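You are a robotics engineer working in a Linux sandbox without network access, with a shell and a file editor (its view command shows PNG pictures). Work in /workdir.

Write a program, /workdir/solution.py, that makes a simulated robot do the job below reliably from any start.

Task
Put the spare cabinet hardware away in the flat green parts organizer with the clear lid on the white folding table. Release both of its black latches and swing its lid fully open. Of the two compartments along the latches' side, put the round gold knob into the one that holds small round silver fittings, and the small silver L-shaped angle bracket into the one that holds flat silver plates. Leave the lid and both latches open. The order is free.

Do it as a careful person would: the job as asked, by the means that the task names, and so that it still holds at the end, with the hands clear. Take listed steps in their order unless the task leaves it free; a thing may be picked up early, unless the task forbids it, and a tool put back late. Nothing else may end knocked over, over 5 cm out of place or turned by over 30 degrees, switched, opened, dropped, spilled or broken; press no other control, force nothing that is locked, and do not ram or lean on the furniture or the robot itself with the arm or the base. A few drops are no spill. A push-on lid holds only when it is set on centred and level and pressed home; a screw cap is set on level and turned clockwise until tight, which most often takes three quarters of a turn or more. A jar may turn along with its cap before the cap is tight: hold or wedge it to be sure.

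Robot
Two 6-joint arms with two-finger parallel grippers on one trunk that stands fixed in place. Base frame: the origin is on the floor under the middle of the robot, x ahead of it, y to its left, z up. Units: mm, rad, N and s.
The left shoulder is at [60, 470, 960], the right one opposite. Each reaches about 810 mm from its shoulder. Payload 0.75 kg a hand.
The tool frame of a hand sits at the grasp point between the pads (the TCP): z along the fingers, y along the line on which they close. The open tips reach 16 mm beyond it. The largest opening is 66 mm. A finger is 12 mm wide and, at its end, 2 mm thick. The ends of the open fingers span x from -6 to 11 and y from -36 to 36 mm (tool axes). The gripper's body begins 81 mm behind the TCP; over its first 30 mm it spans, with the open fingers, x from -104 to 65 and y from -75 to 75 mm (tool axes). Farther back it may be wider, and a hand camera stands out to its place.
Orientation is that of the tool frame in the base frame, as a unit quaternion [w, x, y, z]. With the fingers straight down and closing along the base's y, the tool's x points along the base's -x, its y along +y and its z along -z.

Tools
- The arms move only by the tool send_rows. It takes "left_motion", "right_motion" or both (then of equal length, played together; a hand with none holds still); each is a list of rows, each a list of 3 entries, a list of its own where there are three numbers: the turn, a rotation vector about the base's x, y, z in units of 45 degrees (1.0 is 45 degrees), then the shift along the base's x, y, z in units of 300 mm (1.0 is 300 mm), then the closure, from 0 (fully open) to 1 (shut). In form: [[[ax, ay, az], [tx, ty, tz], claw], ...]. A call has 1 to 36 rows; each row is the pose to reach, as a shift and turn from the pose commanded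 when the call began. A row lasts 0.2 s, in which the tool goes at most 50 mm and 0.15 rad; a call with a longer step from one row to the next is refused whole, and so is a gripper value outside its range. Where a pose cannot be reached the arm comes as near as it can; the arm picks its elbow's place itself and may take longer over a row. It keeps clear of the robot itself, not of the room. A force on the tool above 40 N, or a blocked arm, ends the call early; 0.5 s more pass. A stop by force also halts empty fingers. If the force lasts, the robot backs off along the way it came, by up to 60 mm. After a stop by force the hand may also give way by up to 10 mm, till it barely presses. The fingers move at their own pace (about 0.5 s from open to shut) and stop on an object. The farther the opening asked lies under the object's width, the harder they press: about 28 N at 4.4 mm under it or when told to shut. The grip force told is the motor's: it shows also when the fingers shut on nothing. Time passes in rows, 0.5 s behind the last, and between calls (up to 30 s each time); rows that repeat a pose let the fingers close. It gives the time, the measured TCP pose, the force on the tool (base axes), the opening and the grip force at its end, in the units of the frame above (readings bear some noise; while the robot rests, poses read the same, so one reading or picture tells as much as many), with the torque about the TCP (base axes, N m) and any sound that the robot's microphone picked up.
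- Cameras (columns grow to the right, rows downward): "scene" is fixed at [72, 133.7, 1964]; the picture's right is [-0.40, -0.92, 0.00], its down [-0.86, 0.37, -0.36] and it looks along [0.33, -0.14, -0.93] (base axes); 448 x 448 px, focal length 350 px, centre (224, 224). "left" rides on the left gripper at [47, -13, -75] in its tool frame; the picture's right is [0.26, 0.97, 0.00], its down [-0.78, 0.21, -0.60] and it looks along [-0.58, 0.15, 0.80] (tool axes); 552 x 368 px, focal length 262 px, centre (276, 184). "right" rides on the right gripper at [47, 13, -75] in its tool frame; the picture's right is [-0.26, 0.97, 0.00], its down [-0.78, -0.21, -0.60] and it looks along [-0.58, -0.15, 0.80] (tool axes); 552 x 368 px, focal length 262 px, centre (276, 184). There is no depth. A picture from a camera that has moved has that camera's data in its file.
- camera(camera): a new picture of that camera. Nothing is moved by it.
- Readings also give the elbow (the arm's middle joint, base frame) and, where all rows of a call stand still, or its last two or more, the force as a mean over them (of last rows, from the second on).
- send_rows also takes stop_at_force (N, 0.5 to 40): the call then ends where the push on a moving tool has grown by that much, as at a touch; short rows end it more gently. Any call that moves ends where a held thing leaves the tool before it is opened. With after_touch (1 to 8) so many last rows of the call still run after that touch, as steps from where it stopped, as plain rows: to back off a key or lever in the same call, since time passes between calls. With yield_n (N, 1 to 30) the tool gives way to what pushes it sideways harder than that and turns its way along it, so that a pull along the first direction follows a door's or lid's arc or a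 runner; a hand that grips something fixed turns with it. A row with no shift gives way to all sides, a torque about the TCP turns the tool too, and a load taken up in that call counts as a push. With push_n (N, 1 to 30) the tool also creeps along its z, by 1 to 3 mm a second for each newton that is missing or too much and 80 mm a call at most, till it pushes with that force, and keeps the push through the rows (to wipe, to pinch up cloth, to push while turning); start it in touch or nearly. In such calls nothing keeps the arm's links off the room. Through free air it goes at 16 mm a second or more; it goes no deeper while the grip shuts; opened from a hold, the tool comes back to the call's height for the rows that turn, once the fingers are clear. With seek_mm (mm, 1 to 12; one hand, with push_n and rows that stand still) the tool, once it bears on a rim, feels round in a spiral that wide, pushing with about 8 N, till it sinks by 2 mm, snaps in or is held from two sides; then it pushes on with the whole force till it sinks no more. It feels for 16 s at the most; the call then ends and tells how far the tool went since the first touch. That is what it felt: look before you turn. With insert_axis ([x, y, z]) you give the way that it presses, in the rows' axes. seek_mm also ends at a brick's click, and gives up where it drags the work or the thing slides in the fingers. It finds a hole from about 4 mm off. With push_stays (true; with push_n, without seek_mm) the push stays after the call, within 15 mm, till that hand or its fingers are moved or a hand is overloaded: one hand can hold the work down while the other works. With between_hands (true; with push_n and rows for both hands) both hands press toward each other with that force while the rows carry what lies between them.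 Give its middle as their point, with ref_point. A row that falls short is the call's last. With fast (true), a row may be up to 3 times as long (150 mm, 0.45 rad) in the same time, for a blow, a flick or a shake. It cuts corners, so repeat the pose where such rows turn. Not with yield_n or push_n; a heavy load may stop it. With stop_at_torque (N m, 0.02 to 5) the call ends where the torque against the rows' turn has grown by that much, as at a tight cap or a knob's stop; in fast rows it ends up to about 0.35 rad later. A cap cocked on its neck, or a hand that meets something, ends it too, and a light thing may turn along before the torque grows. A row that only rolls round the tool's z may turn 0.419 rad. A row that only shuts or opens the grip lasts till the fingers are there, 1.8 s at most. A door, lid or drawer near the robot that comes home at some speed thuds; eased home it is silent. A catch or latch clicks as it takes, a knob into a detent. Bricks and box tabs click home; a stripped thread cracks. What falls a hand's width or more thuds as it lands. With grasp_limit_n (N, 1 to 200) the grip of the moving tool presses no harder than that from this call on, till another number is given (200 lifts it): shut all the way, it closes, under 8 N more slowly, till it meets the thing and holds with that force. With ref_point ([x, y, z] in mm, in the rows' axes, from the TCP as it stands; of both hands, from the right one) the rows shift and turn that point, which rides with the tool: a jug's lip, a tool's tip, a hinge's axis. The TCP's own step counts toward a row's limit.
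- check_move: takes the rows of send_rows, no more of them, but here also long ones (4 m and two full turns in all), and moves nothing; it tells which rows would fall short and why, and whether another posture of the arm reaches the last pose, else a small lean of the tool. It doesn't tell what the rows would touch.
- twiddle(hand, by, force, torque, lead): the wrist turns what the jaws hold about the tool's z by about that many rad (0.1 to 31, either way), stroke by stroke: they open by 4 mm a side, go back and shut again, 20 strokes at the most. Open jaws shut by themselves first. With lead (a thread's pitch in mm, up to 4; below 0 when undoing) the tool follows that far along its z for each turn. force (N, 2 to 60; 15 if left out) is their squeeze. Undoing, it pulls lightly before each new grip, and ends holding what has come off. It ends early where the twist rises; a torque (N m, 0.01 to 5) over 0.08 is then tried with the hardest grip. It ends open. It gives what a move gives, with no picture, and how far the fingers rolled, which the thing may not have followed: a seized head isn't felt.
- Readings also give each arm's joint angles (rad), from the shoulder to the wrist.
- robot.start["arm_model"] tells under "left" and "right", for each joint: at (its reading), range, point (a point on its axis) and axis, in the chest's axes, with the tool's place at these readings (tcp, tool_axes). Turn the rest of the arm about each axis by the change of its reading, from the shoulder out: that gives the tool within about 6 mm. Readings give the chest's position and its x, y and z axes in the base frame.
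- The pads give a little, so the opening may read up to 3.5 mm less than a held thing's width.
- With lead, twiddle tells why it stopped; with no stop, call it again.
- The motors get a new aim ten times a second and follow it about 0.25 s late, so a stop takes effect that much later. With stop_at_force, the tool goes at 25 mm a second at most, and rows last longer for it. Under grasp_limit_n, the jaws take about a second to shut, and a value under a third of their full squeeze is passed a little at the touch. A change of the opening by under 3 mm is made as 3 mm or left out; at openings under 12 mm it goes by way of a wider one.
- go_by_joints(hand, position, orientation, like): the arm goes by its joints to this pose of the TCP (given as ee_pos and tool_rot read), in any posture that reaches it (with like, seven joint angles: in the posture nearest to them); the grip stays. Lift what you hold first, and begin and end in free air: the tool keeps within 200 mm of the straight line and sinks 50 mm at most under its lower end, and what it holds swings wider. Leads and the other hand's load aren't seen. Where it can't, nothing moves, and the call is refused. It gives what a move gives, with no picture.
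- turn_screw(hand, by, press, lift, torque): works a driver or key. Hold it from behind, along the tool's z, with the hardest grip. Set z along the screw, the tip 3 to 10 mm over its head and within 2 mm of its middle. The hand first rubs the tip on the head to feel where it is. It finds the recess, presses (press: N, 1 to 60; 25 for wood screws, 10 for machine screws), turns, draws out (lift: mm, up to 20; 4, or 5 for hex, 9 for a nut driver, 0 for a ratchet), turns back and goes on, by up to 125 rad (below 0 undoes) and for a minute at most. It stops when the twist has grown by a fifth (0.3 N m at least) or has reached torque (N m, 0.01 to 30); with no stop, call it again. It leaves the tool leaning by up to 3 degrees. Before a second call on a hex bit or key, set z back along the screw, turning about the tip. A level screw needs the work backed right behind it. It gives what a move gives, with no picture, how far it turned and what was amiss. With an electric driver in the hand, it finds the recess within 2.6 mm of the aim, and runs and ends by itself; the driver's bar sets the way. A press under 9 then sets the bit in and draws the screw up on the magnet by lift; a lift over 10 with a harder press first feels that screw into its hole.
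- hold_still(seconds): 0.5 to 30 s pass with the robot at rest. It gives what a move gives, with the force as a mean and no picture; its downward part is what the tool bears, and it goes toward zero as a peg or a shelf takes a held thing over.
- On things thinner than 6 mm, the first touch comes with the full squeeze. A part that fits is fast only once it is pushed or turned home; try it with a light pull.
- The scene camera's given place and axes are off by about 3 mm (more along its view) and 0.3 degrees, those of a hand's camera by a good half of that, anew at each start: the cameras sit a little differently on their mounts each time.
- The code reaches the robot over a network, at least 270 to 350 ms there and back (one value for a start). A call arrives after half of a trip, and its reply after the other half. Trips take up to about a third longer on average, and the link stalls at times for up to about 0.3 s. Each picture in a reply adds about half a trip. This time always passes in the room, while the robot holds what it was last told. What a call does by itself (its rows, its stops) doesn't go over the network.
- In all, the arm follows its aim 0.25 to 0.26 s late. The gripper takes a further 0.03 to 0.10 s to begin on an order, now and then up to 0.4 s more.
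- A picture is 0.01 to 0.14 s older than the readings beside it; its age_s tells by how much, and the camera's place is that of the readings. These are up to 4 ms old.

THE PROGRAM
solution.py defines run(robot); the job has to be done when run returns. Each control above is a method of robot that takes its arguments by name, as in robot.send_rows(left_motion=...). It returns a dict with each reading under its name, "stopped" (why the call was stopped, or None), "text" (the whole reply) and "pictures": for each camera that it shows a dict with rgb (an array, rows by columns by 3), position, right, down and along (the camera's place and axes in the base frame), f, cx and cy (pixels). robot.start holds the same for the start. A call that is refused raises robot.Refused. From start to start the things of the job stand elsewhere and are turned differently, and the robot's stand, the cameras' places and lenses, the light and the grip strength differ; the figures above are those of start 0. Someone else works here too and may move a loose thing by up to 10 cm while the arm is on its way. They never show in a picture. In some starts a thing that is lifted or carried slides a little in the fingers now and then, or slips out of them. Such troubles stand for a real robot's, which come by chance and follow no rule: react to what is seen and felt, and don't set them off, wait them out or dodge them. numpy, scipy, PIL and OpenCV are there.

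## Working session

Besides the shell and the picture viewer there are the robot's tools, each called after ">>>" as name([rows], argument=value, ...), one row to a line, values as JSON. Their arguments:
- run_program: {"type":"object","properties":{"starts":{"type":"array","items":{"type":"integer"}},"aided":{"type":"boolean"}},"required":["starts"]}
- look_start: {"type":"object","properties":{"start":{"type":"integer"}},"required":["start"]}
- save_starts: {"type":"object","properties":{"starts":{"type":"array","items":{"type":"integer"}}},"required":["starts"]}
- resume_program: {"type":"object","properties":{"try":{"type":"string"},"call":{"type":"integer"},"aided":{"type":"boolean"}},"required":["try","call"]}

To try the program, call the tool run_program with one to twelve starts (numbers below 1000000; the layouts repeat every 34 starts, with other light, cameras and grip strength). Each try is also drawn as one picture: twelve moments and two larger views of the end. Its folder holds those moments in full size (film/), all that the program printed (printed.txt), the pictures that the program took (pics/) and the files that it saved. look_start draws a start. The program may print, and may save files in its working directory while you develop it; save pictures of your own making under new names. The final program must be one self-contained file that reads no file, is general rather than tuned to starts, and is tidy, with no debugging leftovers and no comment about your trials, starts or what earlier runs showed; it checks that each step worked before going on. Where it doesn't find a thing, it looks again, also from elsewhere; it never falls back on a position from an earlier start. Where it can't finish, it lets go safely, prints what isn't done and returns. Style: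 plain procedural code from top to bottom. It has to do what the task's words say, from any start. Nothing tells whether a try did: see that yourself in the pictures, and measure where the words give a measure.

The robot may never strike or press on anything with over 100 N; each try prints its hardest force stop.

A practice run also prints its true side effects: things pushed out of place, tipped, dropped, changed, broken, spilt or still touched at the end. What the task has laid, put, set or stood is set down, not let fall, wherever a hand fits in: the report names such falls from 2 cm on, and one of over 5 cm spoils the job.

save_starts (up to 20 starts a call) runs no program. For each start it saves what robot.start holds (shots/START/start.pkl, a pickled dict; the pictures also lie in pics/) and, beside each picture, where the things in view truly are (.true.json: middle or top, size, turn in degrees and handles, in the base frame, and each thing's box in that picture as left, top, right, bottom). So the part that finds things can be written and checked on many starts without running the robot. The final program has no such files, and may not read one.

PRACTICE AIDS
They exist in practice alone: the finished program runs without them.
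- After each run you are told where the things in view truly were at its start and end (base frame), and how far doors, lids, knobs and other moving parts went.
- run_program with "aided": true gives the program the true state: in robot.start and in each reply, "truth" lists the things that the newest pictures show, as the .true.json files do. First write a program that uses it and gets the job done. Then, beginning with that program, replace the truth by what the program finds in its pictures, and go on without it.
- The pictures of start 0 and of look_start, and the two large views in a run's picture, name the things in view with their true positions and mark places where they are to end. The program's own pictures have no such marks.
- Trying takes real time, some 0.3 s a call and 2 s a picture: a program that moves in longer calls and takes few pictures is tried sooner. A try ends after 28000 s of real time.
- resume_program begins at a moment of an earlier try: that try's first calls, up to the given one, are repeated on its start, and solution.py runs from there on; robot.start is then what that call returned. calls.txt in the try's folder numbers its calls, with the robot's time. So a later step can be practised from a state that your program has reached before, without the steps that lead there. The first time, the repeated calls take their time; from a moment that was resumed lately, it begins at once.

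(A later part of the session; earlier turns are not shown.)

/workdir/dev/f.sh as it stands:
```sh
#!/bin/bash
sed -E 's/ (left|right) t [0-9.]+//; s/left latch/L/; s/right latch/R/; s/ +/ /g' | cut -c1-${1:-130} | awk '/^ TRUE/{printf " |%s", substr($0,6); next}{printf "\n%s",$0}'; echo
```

```bash
cd /workdir && ls && cat mk mkfinal && ls dev | head -100 && cat runs/085_start4088/log.txt | dev/f.sh 200 | head -150
```

```text
dev
mk
mkfinal
pics
runs
shots
solution.py
src
start0
#!/bin/bash
cd /workdir; cat src/[0-9]*.py src/x_aid.py dev/$1.py > solution.py; python -c "import ast;ast.parse(open('/workdir/solution.py').read())"
#!/usr/bin/env python3
"""Build solution.py from src/[0-9]*.py without the development calls."""
import ast, glob, re, sys
DEV = {'tell','note','spy','dump','dump_latch','dump_spot','dev_start','dev_end','dev_trace'}
text = ''.join(open(f).read() for f in sorted(glob.glob('/workdir/src/[0-9]*.py')))
drop = set()
for n in ast.walk(ast.parse(text)):
    if isinstance(n, ast.Expr) and isinstance(n.value, ast.Call) and getattr(n.value.func, 'id', '') in DEV:
        drop |= set(range(n.lineno, n.end_lineno + 1))
text = ''.join(l for i, l in enumerate(text.splitlines(True), 1) if i not in drop)
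text = re.sub(r'\bsay\(', 'print(', text)
ast.parse(text)
open(sys.argv[1] if len(sys.argv) > 1 else '/workdir/solution.py', 'w').write(text)
print(len(text.splitlines()), 'lines; longest', max(map(len, text.splitlines())))
8_carry_draft.py
a.txt
a0.txt
a1.txt
all.py
ba1.py
base.py
chk.py
e12.py
e13.py
e14.py
e15.py
e16.py
e17.py
e18.py
e21.py
e22.py
e23.py
e24.py
e25.py
e26.py
e27.py
e28.py
e29.py
e30.py
e31.py
e32.py
e33.py
e34.py
f.sh
final_a.py
final_b.py
final_c.py
fits.pkl
kin.py
l1.py
l2.py
l3.py
lg.sh
lg2.sh
m.png
m2.png
mont.py
mot.py
old_lift.py
p1.py
p10.py
p11.py
p12.py
p13.py
p14.py
p15.py
p16.py
p17.py
p18.py
p19.py
p2.py
p20.py
p21.py
p22.py
p23.py
p24.py
p25.py
p26.py
p27.py
p28.py
p29.py
p3.py
p30.py
p31.py
p32.py
p33.py
p34.py
p35.py
p36.py
p4.py
p5.py
p6.py
p7.py
p8.py
p9.py
pm.py
ps0.pkl
ps1.pkl
ps11.pkl
ps13.pkl
ps15.pkl
ps16.pkl
ps17.pkl
ps2.pkl
ps21.pkl
ps22.pkl
ps24.pkl
ps25.pkl
ps26.pkl
ps27.pkl
ps28.pkl
ps3.pkl
ps31.pkl
ps4.pkl

 above 0.32 [-0.1 -1.8 0.1 -0.3]
 above 0.89 [ 0.2 0.1 0.1 -0.9]
 organizer 35732.36 [0.32, 0.89]
 above 0.87 [ 0. 0. -0. -0.8]
 silver 0.38 0.03
 above 0.88 [ 0. -0. -0. -0.9]
 spot knob [380.4 209.4 880. -1.1] 444.60 
 spot bracket [326.2 211.7 880. 5.2] 759.81 
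 best pose 96.31 [ -7.9 -33.8 0. ] -28.00
 delivery knob 200
 above 0.88 [ 0. 0. 0. -0.9]
 sight right [0.88] [ 0.1 -0.6 -0.3 0.7 -0.2 -0.2 -0.6 -0.2 0.1 0.1 0. 0.1]
 better place knob 60.39 [340. 117. 880.] [42.5 42.5 42.5 42.5 42.5 42.5 42.5 42.5]
 carry knob left 44.30 0.00 [340. 117. 880. 4.7]
 sight left [0.92] [ 0. -0.1 -0. -0.3 0.2 -0.1 0. 0.1 0.1 -0. -0. 0. ]
 spot knob [385.7 212.5 880. 0.2] 502.60 
 spot knob [385.7 214.3 880. 0.4] 478.19 
at thing tip [-231.8 -151.1 888. ] F [-0.3, -0.3, -9.4] w 55.9 
gripped tip [-232. -150.1 890. ] F [3.6, -3.1, -1.5] w 29.0 
put tip [-129.3 -178.6 888.8] F [2.7, -6.2, 17.3] w 29.0  | L 0 R 0 lid -0 moved [0. 0.] 0.0
 spot knob [342.6 121.4 880. -0.2] 537.27 
 delivery knob 44.63
 delivery bracket 11.39
 slide left [ -7.7 -34. 0. ] -27.96
 leg [ -6.9 -30.4 -54.5]
drag tip [125.2 -91.7 977.9] F [0.5, -0.7, 12.4] w 0.0 
dragged tip [ 68. -165.5 978.4] F [-7.4, -25.3, 14.9] w 0.0 
 above 0.85 [ 0. 0.7 2.3 -0.9] | L 0 R 0 lid -0 moved [-22.3 -37.3] -15.6
 slide left [12.8 6.6 0. ] -12.12
 leg [ 12.8 6.6 -26.4]
drag tip [124. 91.6 978.6] F [18.3, 10.9, 15.8] w 0.0 
dragged tip [152.8 71.2 979. ] F [21.6, 12.4, 16.5] w 0.0 
 above 0.84 [-0.5 -0.2 0.6 -1. ] | L 0 R 0 lid -0 moved [ -3.9 -50.5] -22.3
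 slide left [-9.6 12.3 0. ] -5.67
 leg [ -9.6 12.3 -12.4]
drag tip [-74.2 -58.3 978. ] F [10.1, -10.7, 13.9] w 0.0 
dragged tip [-87.2 -37.5 977.7] F [-19.5, 12.0, 10.0] w 0.0 
 above 0.85 [ 0. -0.4 0.8 -1. ] | L 0 R 0 lid -0 moved [ -5.3 -35.1] -26.5
 slide left [-2.6 -2.6 0. ] -1.98
 spread 1 right 7.98 16.52
 sight right [0.8] [-0.1 0.5 0.3 0.6 -0.2 -0.1 -0. -0.1 -0.5 0.2 0.7 -0.4]
set 7.2 tip [128.1 67.3 979.6] F [-17.6, -17.9, -7.9] w 13.2 
pressed 6.0 tip [126.5 68.7 978.3] F [5.9, 10.0, 22.5] w 12.5 
open 5.4 tip [128.6 69.1 979.2] F [10.1, 13.1, 22.0] w 26.2 
open 5.2 tip [132.5 69.5 980.2] F [19.3, 20.4, 25.2] w 38.2 
open 5.1 tip [139.8 69.2 980.3] F [19.1, 19.9, 23.6] w 49.2  | L 0 R 28 lid -0 moved [ -7.6 -31.6] -25.7
leave 5.1 tip [139.8 69.2 980.3] F [19.1, 19.9, 23.6] w 49.2 
shut 10.1 tip [168.1 64.8 982.5] F [17.9, 18.8, 5.2] w 0.0  | L 0 R 28 lid -0 moved [ -3.5 -32.7] -26.9
 sight right [0.67, 0.69, 0.65] [ 0.1 0.2 0. 0.4 -0.5 0. -0. 0. -0.3 0.1 -0.1 -0.1]
 sight right [0.68, 0.73, 0.62] [-0. -0.1 -0.1 -0.1 0. 0. -0. -0. 0.1 0. 0.1 0. ]
 angles 1 [0.39, 0.39, 0.39, 0.49, 0.6, 0.75, 0.99, 0.96, 0.82, 0.83]
 latch 1 30.00
 spread 1 right 5.37 16.52
 sight right [0.78] [ 0. -0.1 -0. -0. 0. -0. 0. 0. 0.1 -0. -0.1 -0. ]
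in tip [166. 67.1 962.4] F [15.5, 16.0, 2.3] w 0.0 
pried tip [174.3 64.7 961. ] F [17.5, 17.0, 2.4] w 23.5  | L 0 R 60 lid -0 moved [ -8.4 -31.3] -27.3 | L 0 R 60 lid -0 moved [ -8.4 -31.3] -27.3
 sight right [0.69, 0.73, 0.8] [-0.1 0.2 0.2 0.4 0.1 -0. -0. -0.1 -0.2 0.2 0.6 -0. ]
 angles 1 [1.0, 0.97, 0.9, 0.83, 0.75, 0.72, 0.78, 0.8, 0.8, 0.78]
 latch 1 60.00
 spread -1 right 7.57 7.00
 sight right [0.86] [-0. -0.2 -0.1 0.2 -0.1 -0. 0. 0. 0.1 -0.2 -0.2 0.1]
set 6.9 tip [129. -66.9 981.8] F [-2.8, -3.0, -8.9] w 13.4 
pressed 4.1 tip [126.8 -67.4 976.3] F [12.9, 17.2, 18.7] w 13.2 
lean 7.0 tip [126.9 -67.8 977. ] F [-9.1, -12.2, 7.1] w 13.7 
open 6.4 tip [129.2 -67.8 977.1] F [14.3, 19.1, 27.2] w 22.1 
open 5.6 tip [134.7 -67.6 977.6] F [15.8, 22.0, 25.6] w 37.9 
open 5.1 tip [141.1 -67.5 977.5] F [17.7, 22.6, 25.3] w 48.7  | L 27 R 60 lid -0 moved [ -9.6 -30.5] -27.3
leave 5.1 tip [141.1 -67.5 977.5] F [17.7, 22.6, 25.3] w 48.7 
shut 9.8 tip [169.1 -66.9 981.2] F [16.1, 20.9, 4.9] w 0.0  | L 27 R 60 lid -0 moved [ -4.9 -35.2] -25.7
 sight right [0.63, 0.74, 0.63] [-0. -0.2 -0.1 -0.3 0.1 0.2 0.1 0.1 0.2 -0.3 -0.4 0.5]
 sight right [0.68, 0.76, 0.7] [-0. 0. 0. 0.1 0. 0. 0. -0. -0. -0. 0.1 0. ]
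 angles -1 [0.38, 0.38, 0.38, 0.46, 0.54, 0.75, 0.94, 0.91, 0.65, 0.66]
 latch -1 30.00
 spread -1 right 1.71 7.00
 sight right [0.87] [ 0. -0.1 -0.1 0.3 0.1 -0.1 0. 0. 0.1 -0.1 -0.1 -0.2]
in tip [164.5 -64.7 961.3] F [13.9, 19.3, 2.9] w 0.0 
pried tip [172.7 -64.9 960.2] F [16.4, 21.1, 3.3] w 23.5  | L 60 R 60 lid -0 moved [-11.4 -31. ] -26.0 | L 60 R 60 lid -0 moved [-11.2 -32. ] -26.0
 sight right [0.61, 0.71, 0.82] [-0. 0.3 0.3 -0. 0.2 0.1 -0.1 -0.1 -0.3 0.5 0.7 0. ]
 angles -1 [0.87, 0.83, 0.78, 0.64, 0.56, 0.49, 0.5, 0.49, 0.42, 0.31]
 latch -1 60.00
 above 0.95 [ 0.1 -0.5 0.2 -0.7]
 spot knob [336.9 120.4 880. 0.3] 447.62 
 spot bracket [327.9 209.5 880. -1. ] 776.94 
 best pose 61.93 [-11.1 -29.9 0. ] -25.77
 delivery knob 40.41
 delivery bracket 12.27
 slide left [0. 0. 0.] 0.00
 lift right 2.76
 sight right [0.73] [-0.1 0.3 0.4 -1.2 0. -0.4 -0.1 -0.2 -0.5 0.3 0.7 -0.1]
 sight right [0.76] [-0. 0.1 0.1 -0.3 -0.3 0. -0.1 -0.1 -0.3 0.1 0.1 0. ]
to tab tip [176.4 -5.6 980.2] F [10.7, 11.8, 0.4] w 66.0 
to tab tip [168.7 -6.3 961.2] F [0.4, 2.1, 6.7] w 66.0 
to tab tip [166.1 4.5 962.4] F [-5.0, -1.7, -8.3] w 66.0 
to tab tip [165.4 6.1 951.1] F [12.8, 10.9, -2.9] w 66.0 
to tab tip [160.9 0.1 949.7] F [14.4, 10.9, 1.7] w 66.0  | L 60 R 60 lid -0 moved [-10.4 -29. ] -25.2
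pinch tip [161.4 -0.7 947.8] F [13.4, 12.0, 1.3] w 59.8 
raised tip [ 95.4 0.5 1136.1] F [-14.7, -15.6, -18.8] w 60.0  | L 60 R 60 lid 36 moved [-14.7 -27.8] -25.2
 above 0.98 [ 0.2 -0.2 0.3 -0.2]
 lid angle 35.50 0.92 35.50 0.92 expected 35.38
 swing left 24.15
swung 103.5 tip [-227.2 -82.8 1228.7] F [0.1, -3.6, -8.5] w 0.0  | L 60 R 60 lid 105 moved [-18.6 -29.3] -26.5
 above 0.99 [-0. 0.5 -0.4 -0.5]
 lid angle 103.55 1.00 104.05 1.00 expected 103.55
 above 0.99 [-0. 0. 0. -0.5]
 silver 0.84 0.12
 spot knob [336.9 120.4 880. 0.3] 448.85 
 spot bracket [326.2 211.7 880. 5.2] 808.22 
 carry bracket left 10.51 16.00 [374.9 -41.4 884. 3.9]
 spot bracket [328.2 214.9 880. 5.3] 794.08 
 spot bracket [318. 214. 880. 3.8] 438.57 tent
 spot bracket [326.8 214.2 880. 5.3] 648.25 
 spot bracket [324.8 223.7 880. 5.8] 342.87 tent
at thing tip [-109.4 -265.1 891.5] F [0.9, 1.1, -9.1] w 26.9 
gripped tip [-109.5 -264.6 892.8] F [3.7, -3.9, -1.6] w 1.2 
 sight left [0.85] [-0.3 -0.1 -0.1 -0.2 -0.2 0.5 -0.1 0.1 0. 0.2 -0.1 0.5]
put tip [ 56.6 -51.3 906.7] F [8.8, -13.7, 17.1] w 1.2  | L 60 R 60 lid 105 moved [-18.6 -29.3] -26.5
 spot bracket [379.5 -44.5 884. 3.8] 556.58 
 spot bracket [389.3 -51.7 884. 4. ] 503.11 tent
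 carry knob right 41.96 32.00 [ 477.9 -118.7 884. 4.5]
 spot knob [334.6 123.1 880. 0.1] 483.13 
 spot knob [333.7 124.9 880. 0. ] 501.58 
at thing tip [ -42.9 -186.2 889.6] F [-3.1, -9.0, -5.8] w 55.9 
gripped tip [ -42.9 -187. 890.3] F [-4.2, -14.0, -1.0] w 28.6 
travel stopped tip [ -39.9 -186.6 941. ] F [-11.6, -36.0, -6.8] w 28.6 stopped in row 3 (right hand): the force on the tool passed its limit at 40 N (the readings are from after the stop); the command
travel stopped tip [ -20.2 -175.9 938. ] F [-10.6, -30.2, -5.0] w 28.6 stopped in row 3 (right hand): the force on the tool passed its limit at 40 N (the readings are from after the stop); the command
travel stopped tip [ -40.6 -185. 944.5] F [0.8, 5.6, 6.0] w 28.6 stopped in row 3 (right hand): the force on the tool passed its limit at 40 N (the readings are from after the stop); the commanded pos
Setback: the right arm is stopped on its way.
recent call last):
 File "solution.py", line 2311, in run
 step()
 ~~~~^^
 File "solution.py", line 2267, in do_job
 put_away(thing)
 ~~~~~~~~^^^^^^^
 File "solution.py", line 2187, in put_away
 carried = carry(thing, lambda: compartment(thing))
 File "solution.py", line 1775, in carry
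 if pick(thing, plan.grasp) and put(thing, plan.release):
 ~~~^^^^^^^^^^^^^^^^^^^^^
 File "solution.py", line 1722, in put
 travel(hand, path_of(release)[0])
 ~~~~~~^^^^^^^^^^^^^^^^^^^^^^^^^^^
 File "solution.py", line 851, in travel
 raise Trouble(f"the {hand} arm is stopped on its way")
<run_path>.Trouble: the right arm is stopped on its way

 LOST knob [333.2 125.3 942.3]
travel stopped tip [ -10.4 -180.6 932.5] F [-11.3, -35.2, -9.4] w 45.1 stopped in row 3 (right hand): the force on the tool passed its limit at 40 N (the readings are from after the stop); the command
 above 0.99 [-0.1 -0. -0.3 -0.5]
```

```bash
cd /workdir && cat runs/085_start4088/log.txt | dev/f.sh 330 | sed -n '126,200p'; grep -n "stopped" runs/085_start4088/log.txt | cut -c1-600; sed -n '800,860p' solution.py
```

```text
travel stopped tip [ -20.2 -175.9 938. ] F [-10.6, -30.2, -5.0] w 28.6 stopped in row 3 (right hand): the force on the tool passed its limit at 40 N (the readings are from after the stop); the commanded pose is now the measured one 
travel stopped tip [ -40.6 -185. 944.5] F [0.8, 5.6, 6.0] w 28.6 stopped in row 3 (right hand): the force on the tool passed its limit at 40 N (the readings are from after the stop); the commanded pose is now the measured one 
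Setback: the right arm is stopped on its way.
recent call last):
 File "solution.py", line 2311, in run
 step()
 ~~~~^^
 File "solution.py", line 2267, in do_job
 put_away(thing)
 ~~~~~~~~^^^^^^^
 File "solution.py", line 2187, in put_away
 carried = carry(thing, lambda: compartment(thing))
 File "solution.py", line 1775, in carry
 if pick(thing, plan.grasp) and put(thing, plan.release):
 ~~~^^^^^^^^^^^^^^^^^^^^^
 File "solution.py", line 1722, in put
 travel(hand, path_of(release)[0])
 ~~~~~~^^^^^^^^^^^^^^^^^^^^^^^^^^^
 File "solution.py", line 851, in travel
 raise Trouble(f"the {hand} arm is stopped on its way")
<run_path>.Trouble: the right arm is stopped on its way

 LOST knob [333.2 125.3 942.3]
travel stopped tip [ -10.4 -180.6 932.5] F [-11.3, -35.2, -9.4] w 45.1 stopped in row 3 (right hand): the force on the tool passed its limit at 40 N (the readings are from after the stop); the commanded pose is now the measured one 
 above 0.99 [-0.1 -0. -0.3 -0.5]
 spot knob [338.3 115.3 880. 0.3] 448.02 
 carry knob right 42.08 32.00 [ 476.9 -118.8 884. 4.2]
 spot knob [336. 119.1 880. 0.4] 473.58 
 spot knob [336. 120. 880. -0.] 493.45 
at thing tip [ -39.3 -182.5 884. ] F [7.7, 17.3, -2.5] w 56.2 
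gripped tip [ -38.5 -183.3 884.3] F [9.2, 22.7, 0.1] w 26.4 
 sight right [0.97] [-0.5 -0.5 0.1 -0.5 1. -0.2 -0.2 -0.6 0.4 0.2 0.9 0. ]
put tip [ 66.9 76.4 904.5] F [15.3, 16.0, -2.9] w 26.4  | L 60 R 60 lid 105 moved [-18.6 -29.3] -26.5
 spot knob [ 473.4 -119.1 884. 0. ] 473.39 
 above 0.99 [-0.1 -0.4 0. -0.5]
 angles -1 [0.98, 0.97, 0.91, 0.88, 0.82, 0.81, 0.76, 0.71, 0.8, 0.8, 0.65, 0.66, 0.56]
 angles 1 [1.0, 0.99, 0.93, 0.85, 0.84, 0.87, 0.81, 0.74, 0.8, 0.8, 0.7, 0.65, 0.55]
 check latch -1 60.00
 sight right [0.67, 0.7, 0.84] [ 0. 0.4 0.2 0.5 -0.2 -0.1 -0. 0. -0.3 0. -0.2 -0. ]
 angles -1 [0.9, 0.86, 0.76, 0.66, 0.65, 0.51, 0.51, 0.56, 0.5, 0.48, 0.39, 0.37, 0.51]
 latch -1 60.00
 spread -1 right 6.21 7.00
 sight right [0.83] [-0.1 0.1 0.1 0. 0.4 0.1 0.1 -0. 0. -0.3 0.1 0.3]
in tip [167.4 -65.8 941.7] F [0.3, -0.3, -7.2] w 0.0 
pried tip [169.9 -65.7 943.5] F [12.0, 17.3, 3.2] w 28.8  | L 60 R 60 lid 105 moved [-21.5 -29.9] -26.5 | L 60 R 60 lid 105 moved [-21.5 -29.9] -26.5
 sight right [0.69, 0.74, 0.85] [ 0.1 -0.3 -0.2 0.1 -0. -0.1 -0.1 0. 0.2 0.3 -0.1 -0.3]
 angles -1 [0.92, 0.86, 0.79, 0.74, 0.67, 0.56, 0.56, 0.52, 0.48, 0.45, 0.4, 0.41, 0.45]
 latch -1 60.00
 check latch 1 60.00
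 sight right [0.62, 0.75, 0.89] [-0. 0. 0. 0.1 0.1 -0.1 0. -0. -0. -0.1 0.2 -0.2]
 angles 1 [1.0, 0.99, 0.93, 0.85, 0.72, 0.69, 0.68, 0.73, 0.68, 0.62, 0.68, 0.44, 0.44]
 latch 1 55.00
 spread 1 right 8.67 16.52
 sight right [0.85] [-0. -0. -0. -0. 0.1 0. 0. 0. 0.1 -0.2 -0.2 0. ]
in tip [167.9 64.3 943.3] F [-5.1, -5.9, -8.7] w 0.0 
pried tip [170.1 64.2 946. ] F [18.0, 18.4, 8.4] w 26.9  | L 60 R 60 lid 105 moved [-18.6 -29.3] -26.5 | L 60 R 60 lid 105 moved [-18.4 -30.3] -26.5
 sight right [0.57, 0.68, 0.88] [-0. -0.2 -0.1 0.4 0.1 -0. 0. 0. 0.2 -0.1 -0.1 -0. ]
 angles 1 [1.0, 0.99, 0.92, 0.86, 0.73, 0.7, 0.73, 0.76, 0.74, 0.63, 0.7, 0.47, 0.44]
 latch 1 60.00
 above 1.00 [ 0.4 0.2 0.3 -0.5]
 home [ 4.1 33.5 0. ] 26.29
 best pose 26.62 [-13.1 -24.2 0. ] -20.00
 slide left [3.1 6. 0. ] 6.29
 leg [ 3.1 6. 13.7]
drag tip [116.3 -2.3 921.7] F [0.4, 1.0, 6.9] w 3.8 
dragged tip [117.5 17.5 922.1] F [9.9, 13.4, 10.8] w 4.1 
 above 1.00 [ 0.6 -0.3 -0.7 -0.6]
 above 1.00 [-0. -0. 0. -0.5] | L 60 R 60 lid 105 moved [-11.4 -19.5] -21.5
 slide left [ 0.5 -5.5 0. ] 1.56
 above 1.00 [ 0. 0. -0. -0.5]
 home [ 3.9 21.7 0. ] 21.58
 above 1.00 [ 0. 0. 0. -0.6]
 angles -1 [1.0, 0.99, 0.94, 0.89, 0.88, 0.86, 0.83, 0.76, 0.82, 0.81, 0.72, 0.69, 0.55]
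 angles 1 [1.0, 0.99, 0.95, 0.89, 0.89, 0.87, 0.86, 0.81, 0.84, 0.85, 0.64, 0.69, 0.59]
 check latch -1 60.00
140:travel stopped right t 427.1 tip [ -39.9 -186.6  941. ] F [-11.6, -36.0, -6.8] w 28.6 stopped in row 3 (right hand): the force on the tool passed its limit at 40 N (the readings are from after the stop); the commanded pose is now the measured one  
141:travel stopped right t 430.8 tip [ -20.2 -175.9  938. ] F [-10.6, -30.2, -5.0] w 28.6 stopped in row 3 (right hand): the force on the tool passed its limit at 40 N (the readings are from after the stop); the commanded pose is now the measured one  
142:travel stopped right t 434.5 tip [ -40.6 -185.   944.5] F [0.8, 5.6, 6.0] w 28.6 stopped in row 3 (right hand): the force on the tool passed its limit at 40 N (the readings are from after the stop); the commanded pose is now the measured one  
143:Setback: the right arm is stopped on its way.
160:    raise Trouble(f"the {hand} arm is stopped on its way")
161:<run_path>.Trouble: the right arm is stopped on its way
164:travel stopped right t 452.2 tip [ -10.4 -180.6  932.5] F [-11.3, -35.2, -9.4] w 45.1 stopped in row 3 (right hand): the force on the tool passed its limit at 40 N (the readings are from after the stop); the commanded pose is now the measured one  


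def plan_of(hand, cost, p, R, **more):
    """A plan whose tool poses are kept in the organizer's frame, so that they follow it."""
    return SimpleNamespace(hand=hand, cost=cost, p=(p - now.origin) @ now.axes, R=now.axes.T @ R, **more)


def path_of(plan, shift=0 * Z):
    return solve(plan.hand, at(*(plan.p + shift).T), now.axes @ plan.R, 1)


def supposing(question, **state):
    """The answer to a question about a state other than the present one."""
    kept = {name: getattr(now, name) for name in state}
    vars(now).update(state)
    try:
        return question()
    finally:
        vars(now).update(kept)


def first_that(cost, test, most=3000):
    """Index of the cheapest candidate that passes a test, which takes indices in batches."""
    order = np.argsort(cost)[:min(most, np.isfinite(cost).sum())]
    for i in range(0, len(order), 60):
        passed = order[i:i + 60][test(order[i:i + 60])]
        if len(passed):
            return passed[0]
    return None


def best_of(plans):
    return min((plan for plan in plans if plan is not None), key=lambda plan: plan.cost, default=None)


def travel(hand, goal, claw=None):
    """Take the arm through free air to joint angles, unless it loses its load on the way.

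    Where it is stopped, it goes back, and then gives everything a wider berth.
    """
    loaded = now.loaded[hand]
    for berth in (0, 15, 30):
        anchor(hand)
        opening = width(hand) if claw is None else max(width(hand), 66 * (1 - claw))
        way = route(hand, goal, opening, grown(all_boxes(), berth))
        path = np.concatenate([way[:1]] + [np.linspace(a, b, 4)[1:] for a, b in zip(way, way[1:])])
        if follow(hand, path[1:], claw) or loaded is not now.loaded[hand]:
            return
        tell(hand, 'travel stopped')
        anchor(hand)
        follow(hand, path[max(np.argmin(norm(path - joints(hand))) - 1, 0)::-1][:2])
    raise Trouble(f"the {hand} arm is stopped on its way")


def reach(hand, p, R=None, claw=None, exact=False):
    """Move the tool in a straight line."""
    path = straight(hand, p, R)
    if len(path) and follow(hand, path, claw) and exact:
        settle(hand, path[-1])
```

```bash
cd /workdir && cat src/1_core.py src/4_act.py
```

```text
"""Open the parts organizer and put the knob and the angle bracket away in it.

Lengths are in mm. The organizer's frame has its origin on the floor under the
middle of the shut lid, u pointing out of the latches' side, and v = Z x u.
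"""
from contextlib import suppress
from types import SimpleNamespace

import cv2
import numpy as np
from scipy.sparse.csgraph import dijkstra
from scipy.spatial.transform import Rotation

X, Y, Z = np.eye(3)
HANDS = ("left", "right")
OTHER = {"left": "right", "right": "left"}
TABLE = 880.0
now = SimpleNamespace()


class Trouble(Exception):
    """A step could not be done."""


# ---------------------------------------------------------------- geometry

def unit(v):
    v = np.asarray(v, float)
    return v / np.linalg.norm(v, axis=-1, keepdims=True)


def norm(v):
    return np.linalg.norm(v, axis=-1)


def turn(axis, angle):
    """Rotation matrices about unit axes; both arguments broadcast."""
    vec = np.asarray(axis, float) * np.asarray(angle, float)[..., None]
    return Rotation.from_rotvec(vec.reshape(-1, 3)).as_matrix().reshape(vec.shape + (3,))


def rotvec(R):
    return Rotation.from_matrix(R.reshape(-1, 3, 3)).as_rotvec().reshape(R.shape[:-1])


def apply(R, v):
    return np.einsum("...ij,...j->...i", R, v)


def inverse(R):
    return np.swapaxes(R, -1, -2)


def grid(*values):
    """Every combination of the values, as one flat array for each argument."""
    return [g.ravel() for g in np.meshgrid(*values, indexing="ij")]


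def attitudes(most, step, rolls):
    """Tool orientations that lean up to `most` degrees from straight down."""
    found = []
    for tilt in np.radians(np.arange(0, most + 1, step)):
        count = max(1, int(2 * np.pi * np.sin(tilt) / np.radians(step)))
        heading, roll = grid(np.arange(count) * 2 * np.pi / count, np.arange(rolls) * 2 * np.pi / rolls)
        found.append(turn(apply(turn(Z, heading), X), tilt) @ turn(Z, roll) @ turn(Y, np.pi))
    return np.concatenate(found)


def tool_axes(heading, tilt):
    """Tool orientations whose fingers close along a level heading and lean about it."""
    way = apply(turn(Z, heading), X)
    return turn(way, tilt) @ np.stack([np.cross(way, -Z), way, 0 * way - Z], -1)


def tilt_of(R):
    return np.degrees(np.arccos(np.clip(-R[..., 2, 2], -1, 1)))


def box(origin, axes, low, high, rounding=0):
    low, high = np.array(low, float), np.array(high, float)
    return origin + axes @ (low + high) / 2, axes, (high - low) / 2, rounding


def grown(boxes, margin):
    return [(centre, axes, half + margin, rounding + margin) for centre, axes, half, rounding in boxes]


def box_gap(points, boxes):
    """Signed distance from the points to the nearest box."""
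    gap = np.full(points.shape[:-1], 1e3)
    for centre, axes, half, rounding in boxes:
        out = np.abs((points - centre) @ axes) - half + rounding
        gap = np.minimum(gap, norm(np.maximum(out, 0)) + np.minimum(out.max(-1), 0) - rounding)
    return gap


# ---------------------------------------------------------------- the arms

SHOULDER = {"left": np.array([60.0, 470, 960]), "right": np.array([60.0, -470, 960])}
JOINT_SIGN = {"left": np.array([-1, 1, 1, -1, 1, -1]), "right": np.ones(6)}
JOINT_LOW = np.array([-2.9, -1.7, 0.42, -2.9, 0.2, -2.95])
JOINT_HIGH = np.array([2.9, 1.17, 2.9, 2.9, 2.15, 2.95])
JOINT_SLACK = np.array([0.1, 0.03, 0.17, 0.1, 0.06, 0.1])
PARKED = {"left": np.array([0.5, -0.5, 1.6, 0, 1.9, 0]), "right": np.array([-0.5, -0.5, 1.6, 0, 1.9, 0])}
UPPER_ARM, CRANK, FOREARM, HAND = np.hypot(300, 60), np.arctan2(60, 300), 300.0, 200.0
# A joint comes to rest SAG beyond its command, less PLAY in the way it last moved.
SAG = np.array([2, 13, 9, -4, -2, 3]) * 1e-3
PLAY = np.array([4, 18, 15, 4, 8, 6]) * 1e-3
# Spheres (x, y, z, radius) that fill one shut finger, and the rest of the hand.
FINGER = np.array([
    [2.5, 1, 11, 4], [-1, 3, 1, 5], [6, 3, 1, 5], [-3, 5, -10, 6.5], [8, 5, -10, 6.5],
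    [-5, 7.5, -20, 8], [11, 7.5, -20, 8], [-6, 10, -33, 11], [14, 10, -33, 11],
    [-6, 12.5, -48, 13], [17, 12.5, -48, 13], [-1, 13, -68, 13], [13, 13, -68, 13]])
PALM = np.array(
    [[x, y, -89, 13] for x in (-9, 22) for y in range(-64, 65, 16)]
    + [[x, y, -122, 24] for x in (-88, -66, -42) for y in (-6, 6)]
    + [[-4, -12, -118, 28], [-4, 12, -118, 28], [35, 0, -100, 20], [48, 13, -76, 20],
       [0, 0, -155, 36], [0, 0, -180, 36], [0, 0, -205, 38]], float)
FINGERS = 2 * len(FINGER)
TIP = np.array([2.5, 0, 15])


def forward(hand, q):
    """Tool position, tool orientation and elbow, as the motors tell them."""
    q = np.asarray(q, float)
    waist = turn(Z, q[..., 0])
    elbow = SHOULDER[hand] + UPPER_ARM * (waist @ turn(Y, q[..., 1] + CRANK))[..., 2]
    fore = waist @ turn(Y, q[..., 1] + q[..., 2] - np.pi / 2)
    R = fore @ turn(X, q[..., 3]) @ turn(Y, q[..., 4]) @ turn(X, q[..., 5]) @ turn(Y, np.pi / 2)
    return elbow + FOREARM * fore[..., 0] + HAND * R[..., 2], R, elbow


def true_pose(hand, q):
    """Tool pose corrected by what the hand's camera has shown of the arm's error."""
    p, R, _ = forward(hand, q + now.bias[hand])
    return p + now.offset[hand], R


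def solve(hand, p, R, slack=0.0):
    """Joint angles that put the tool at true poses; NaN where there are none.

    Plans keep away from the joints' ends, so that there is slack for corrections.
    """
    w = p - now.offset[hand] - HAND * R[..., 2] - SHOULDER[hand]
    cosine = (norm(w) ** 2 - UPPER_ARM ** 2 - FOREARM ** 2) / (2 * UPPER_ARM * FOREARM)
    bend = np.arccos(np.clip(cosine, -1, 1))
    waist = np.arctan2(w[..., 1], w[..., 0])
    lean = (np.arctan2(norm(w[..., :2]), w[..., 2])
            - np.arctan2(FOREARM * np.sin(bend), UPPER_ARM + FOREARM * np.cos(bend)))
    M = inverse(turn(Z, waist) @ turn(Y, lean + bend - np.pi / 2)) @ R @ turn(Y, -np.pi / 2)
    q = np.stack([waist, lean - CRANK, bend + CRANK, np.arctan2(M[..., 1, 0], -M[..., 2, 0]),
                  np.arccos(np.clip(M[..., 0, 0], -1, 1)), np.arctan2(M[..., 0, 1], M[..., 0, 2])], -1)
    q -= now.bias[hand]
    return np.where(within_limits(q, slack)[..., None], q, np.nan)


def within_limits(q, slack=0.0):
    return np.all((q > JOINT_LOW - slack * JOINT_SLACK) & (q < JOINT_HIGH + slack * JOINT_SLACK), -1)


def continuous(q):
    """Whether paths of joint angles (..., step, joint) are complete and have no jumps."""
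    return np.all(np.abs(np.diff(q, axis=-2)) < 0.9, (-1, -2))


def joints(hand):
    return np.delete(np.array(now.reading[hand + "_joint angles"]), 2) * JOINT_SIGN[hand]


def pose(hand):
    return true_pose(hand, joints(hand))


def width(hand):
    return now.reading[hand + "_width"]


def hand_spheres(hand, opening):
    finger = FINGER + [0, opening / 2, 0, 0]
    palm = PALM * [1, 1 if hand == "right" else -1, 1, 1]
    load = [[0, 0, 14, 24]] if now.loaded[hand] else np.zeros((0, 4))
    return np.concatenate([finger, finger * [1, -1, 1, 1], palm, load])


def body(hand, q, opening):
    """Centres and radii of spheres that fill the hand and the arm."""
    p, R = true_pose(hand, q)
    elbow, wrist = forward(hand, q)[2][..., None, :], (p - HAND * R[..., 2])[..., None, :]
    own, along = hand_spheres(hand, opening), np.linspace(0, 1, 8)[1:, None]
    centres = [p[..., None, :] + own[:, :3] @ inverse(R), wrist + along * (elbow - wrist),
               elbow + along[:5] * (SHOULDER[hand] - elbow)]
    return np.concatenate(centres, -2), np.concatenate([own[:, 3], np.full(12, 36.0)])


def room_gap(hand, q, opening, boxes, first=0):
    """Clearance between boxes and the arm, from its sphere number `first` on."""
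    centres, radii = body(hand, q, opening)
    return (box_gap(centres[..., first:, :], boxes) - radii[first:]).min(-1)


def arm_gap(hand, q, opening, other):
    """Clearance between the arm and the spheres of the other one."""
    centres, radii = body(hand, q, opening)
    square = (centres ** 2).sum(-1)[..., None] + (other[0] ** 2).sum(-1) - 2 * centres @ other[0].T
    return (np.sqrt(np.maximum(square, 0)) - radii[:, None] - other[1]).min((-1, -2))


def other_arm(hand):
    return body(OTHER[hand], joints(OTHER[hand]), width(OTHER[hand]))


# ---------------------------------------------------------------- moving

def send(hand, path, claw=None, **options):
    """Command the joint angles of `path`, in as many rows as they need."""
    claw = now.claw[hand] if claw is None else claw
    now.claw[hand] = claw
    steps, last = [], now.aim[hand]
    for q in path:
        p, R, _ = forward(hand, np.linspace(last, q, 9))
        size = max(norm(np.diff(p, axis=0)).max() / 46, norm(rotvec(R[1:] @ inverse(R[:-1]))).max() / 0.14)
        steps += list(np.linspace(last, q, int(8 * size) + 2)[1:])
        last = q
    for i in range(0, len(steps), 36):
        p0, R0, _ = forward(hand, now.aim[hand])
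        p, R, _ = forward(hand, steps[i:i + 36])
        rows = [[(a / (np.pi / 4)).tolist(), (b / 300).tolist(), float(claw)]
                for a, b in zip(rotvec(R @ R0.T), p - p0)]
        now.reading = now.robot.send_rows(**{hand + "_motion": rows}, **options)
        now.aim[hand] = steps[i:i + 36][-1]
        if now.reading["stopped"]:
            now.aim[hand], now.adrift[hand] = joints(hand) - SAG, True
            if "left the tool" in now.reading["stopped"]:
                now.loaded[hand] = None
            return False
    return True


def nudge(hand, shift=0 * Z, spin=0 * Z, rows=1, claw=None, **options):
    """Shift and turn the command, wherever a push has left it, and move the fingers along with it."""
    count = max(rows, int(max(norm(shift) / 40, norm(spin) / 0.12)) + 1)
    claws = np.linspace(now.claw[hand], now.claw[hand] if claw is None else claw, count + 1)
    motion = [[(k / count * spin / (np.pi / 4)).tolist(), (k / count * shift / 300).tolist(), float(claws[k])]
              for k in range(1, count + 1)]
    now.reading = now.robot.send_rows(**{hand + "_motion": motion}, **options)
    now.claw[hand], now.adrift[hand] = claws[-1], True
    return not now.reading["stopped"]


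def grip(hand, opening, **options):
    """Move the fingers alone."""
    send(hand, [now.aim[hand]] * 3, 1 - opening / 66, **options)


def pressing(force):
    """Options that keep the tool pushing down."""
    return dict(push_n=force, push_stays=True, insert_axis=[0, 0, -1])


def follow(hand, path, claw=None):
    """Move through those joint angles of a path that exist, leading each joint by its play."""
    last = joints(hand)
    lead, led = now.aim[hand] - last, []
    for q in path[np.isfinite(path[:, 0])]:
        moves = np.abs(q - last) > 0.002
        lead = np.where(moves, np.sign(q - last) * PLAY - SAG, lead)
        last = np.where(moves, q, last)
        led.append(q + lead)
    return send(hand, led, claw)


def settle(hand, q, tolerance=1.5):
    """Take out what is left between the joints and their goal."""
    for _ in range(2):
        if norm(forward(hand, q)[0] - forward(hand, joints(hand))[0]) < tolerance:
            break
        error, lead = q - joints(hand), now.aim[hand] - joints(hand) + SAG
        taut = np.sign(error) * lead > 0.4 * PLAY
        step = np.where(taut, error, error + np.sign(error) * 0.8 * PLAY - lead)
        send(hand, [now.aim[hand] + np.where(np.abs(error) < 0.0015, 0, step)])


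def anchor(hand):
    """In free air, make the command known again after a stop or a push has shifted it."""
    if now.adrift[hand]:
        q = np.clip(joints(hand) - SAG, JOINT_LOW, JOINT_HIGH)
        p, R, _ = forward(hand, q)
        now.reading = now.robot.go_by_joints(
            hand=hand, position=p.tolist(), orientation=np.roll(Rotation.from_matrix(R).as_quat(), 1).tolist(),
            like=np.insert(q * JOINT_SIGN[hand], 2, 0).tolist())
        now.aim[hand], now.adrift[hand] = q, False


def straight(hand, p, R):
    """Joint angles along a straight line from where the tool is, as far as they exist."""
    p0, R0 = pose(hand)
    vec = np.zeros(3) if R is None else rotvec(R @ R0.T)
    count = int(max(norm(p - p0) / 25, norm(vec) / 0.1)) + 1
    share = np.linspace(0, 1, count + 1)[1:]
    path = solve(hand, p0 + share[:, None] * (p - p0), turn(vec, share) @ R0, 1)
    return path[np.isfinite(path[:, 0])]


def path_gap(hand, a, b, opening, boxes, count):
    """Least clearance on straight moves of the joints from a to b."""
    q = np.moveaxis(np.linspace(*np.broadcast_arrays(a, b), count), 0, -2)
    return np.minimum(room_gap(hand, q, opening, boxes), arm_gap(hand, q, opening, other_arm(hand)) - 15).min(-1)


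def path_cost(hand, a, b):
    q = np.moveaxis(np.linspace(*np.broadcast_arrays(a, b), 6), 0, -2)
    p = true_pose(hand, q)[0]
    risk = bool(now.loaded[hand]) * (np.maximum(p[..., 2] - 1020, 0) / 40 + np.maximum(now.edge - p[..., 0], 0) / 10)
    return (norm(np.diff(p, axis=-2)) * (1 + risk[..., 1:])).sum(-1) + 120 * norm(b - a)


def shortest_way(hand, nodes, neighbours, opening, boxes):
    """The cheapest clear way from the first of some postures to the second over the others, or None."""
    need = np.minimum(path_gap(hand, nodes, nodes, opening, boxes, 1) - 4, 22)
    apart = norm((nodes[:, None] - nodes) * [3, 3, 2, 1, 1, 0.5])
    near = np.argsort(np.argsort(apart)) <= neighbours
    near[:2] = True
    i, j = np.nonzero(np.triu(near | near.T, 1))
    cost, clear = np.zeros(near.shape), np.zeros(near.shape, bool)
    cost[i, j] = path_cost(hand, nodes[i], nodes[j]) + 20 + 15 * (44 - need[i] - need[j])
    while True:
        following, way = dijkstra(cost, False, 1, True)[1], [0]
        if following[0] < 0:
            return None
        while way[-1] != 1:
            way.append(following[way[-1]])
        legs = np.sort([way[:-1], way[1:]], 0)
        for a, b in legs.T[~clear[tuple(legs)]]:
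            gap = path_gap(hand, nodes[a], nodes[b], opening, boxes, int(12 * apart[a, b]) + 4)
            clear[a, b] = gap > min(need[a], need[b])
            cost[a, b] *= clear[a, b]
        if clear[tuple(legs)].all():
            return nodes[way]


def route(hand, goal, opening, boxes):
    """Joint angles of a short way to the goal that keeps clear of the boxes and the other arm."""
    if not np.isfinite(goal).all():
        raise Trouble(f"the {hand} arm can't reach its goal")
    ends, random = np.array([joints(hand), goal]), np.random.default_rng(0)
    searches = (0, 0, 26), (250, 0.9, 26), (350, 1.8, 26), (500, 2.5, 26), (500, 1.5, 16), (700, 3, 16)
    for count, scatter, least in searches:
        via = ends[0] + np.clip(random.uniform(-0.3, 1.3, (4 * count + 1, 1)), 0, 1) * (ends[1] - ends[0])
        via += random.normal(size=via.shape) * random.uniform(0, scatter, (len(via), 1)) * [.3, .4, .4, .3, .4, .3]
        via = np.vstack([PARKED[hand], via[within_limits(via)]])
        via = via[path_gap(hand, via, via, opening, boxes, 1) > least][:count]
        way = shortest_way(hand, np.vstack([ends, via]), 8, opening, boxes)
        if way is not None:
            return shortest_way(hand, np.vstack([ends, way[1:-1]]), len(way), opening, boxes)
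    dump('route', hand=hand, goal=goal, opening=opening, boxes=boxes)
    raise Trouble(f"the {hand} arm has no clear way")


def travel(hand, goal, claw=None):
    """Take the arm through free air to joint angles, unless it loses its load on the way.

    Where it is stopped, it goes back, and then gives everything a wider berth.
    """
    loaded = now.loaded[hand]
    for berth in (0, 15, 30):
        anchor(hand)
        opening = width(hand) if claw is None else max(width(hand), 66 * (1 - claw))
        way = route(hand, goal, opening, grown(all_boxes(), berth))
        path = np.concatenate([way[:1]] + [np.linspace(a, b, 4)[1:] for a, b in zip(way, way[1:])])
        if follow(hand, path[1:], claw) or loaded is not now.loaded[hand]:
            return
        tell(hand, 'travel stopped')
        anchor(hand)
        follow(hand, path[max(np.argmin(norm(path - joints(hand))) - 1, 0)::-1][:2])
    raise Trouble(f"the {hand} arm is stopped on its way")


def reach(hand, p, R=None, claw=None, exact=False):
    """Move the tool in a straight line."""
    path = straight(hand, p, R)
    if len(path) and follow(hand, path, claw) and exact:
        settle(hand, path[-1])


def plan_stroke(points, boxes, spare):
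    """A hand and the joint angles that lead its shut fingertips through some points, or None."""
    R = attitudes(50, 10, 12)[:, None]
    for hand in sorted(HANDS, key=lambda hand: norm(points[0] - SHOULDER[hand])):
        q = solve(hand, on_tip(points, R), R)
        cost = np.where(continuous(q), tilt_of(R[:, 0]) + strain(q).max(1), np.inf)
        k = first_that(cost, lambda i: room_gap(hand, q[i], 0, boxes).min(1) > spare)
        if k is not None:
            return SimpleNamespace(hand=hand, path=q[k], cost=cost[k])
    return None


def rise(hand, height):
    """Lift the tool off what it touches; after a push its command lies deep."""
    level = pose(hand)[0][2] + height
    for _ in range(3):
        lack = level - pose(hand)[0][2]
        if lack <= 0.4 * height:
            break
        nudge(hand, (lack + 10) * Z)
    anchor(hand)
```

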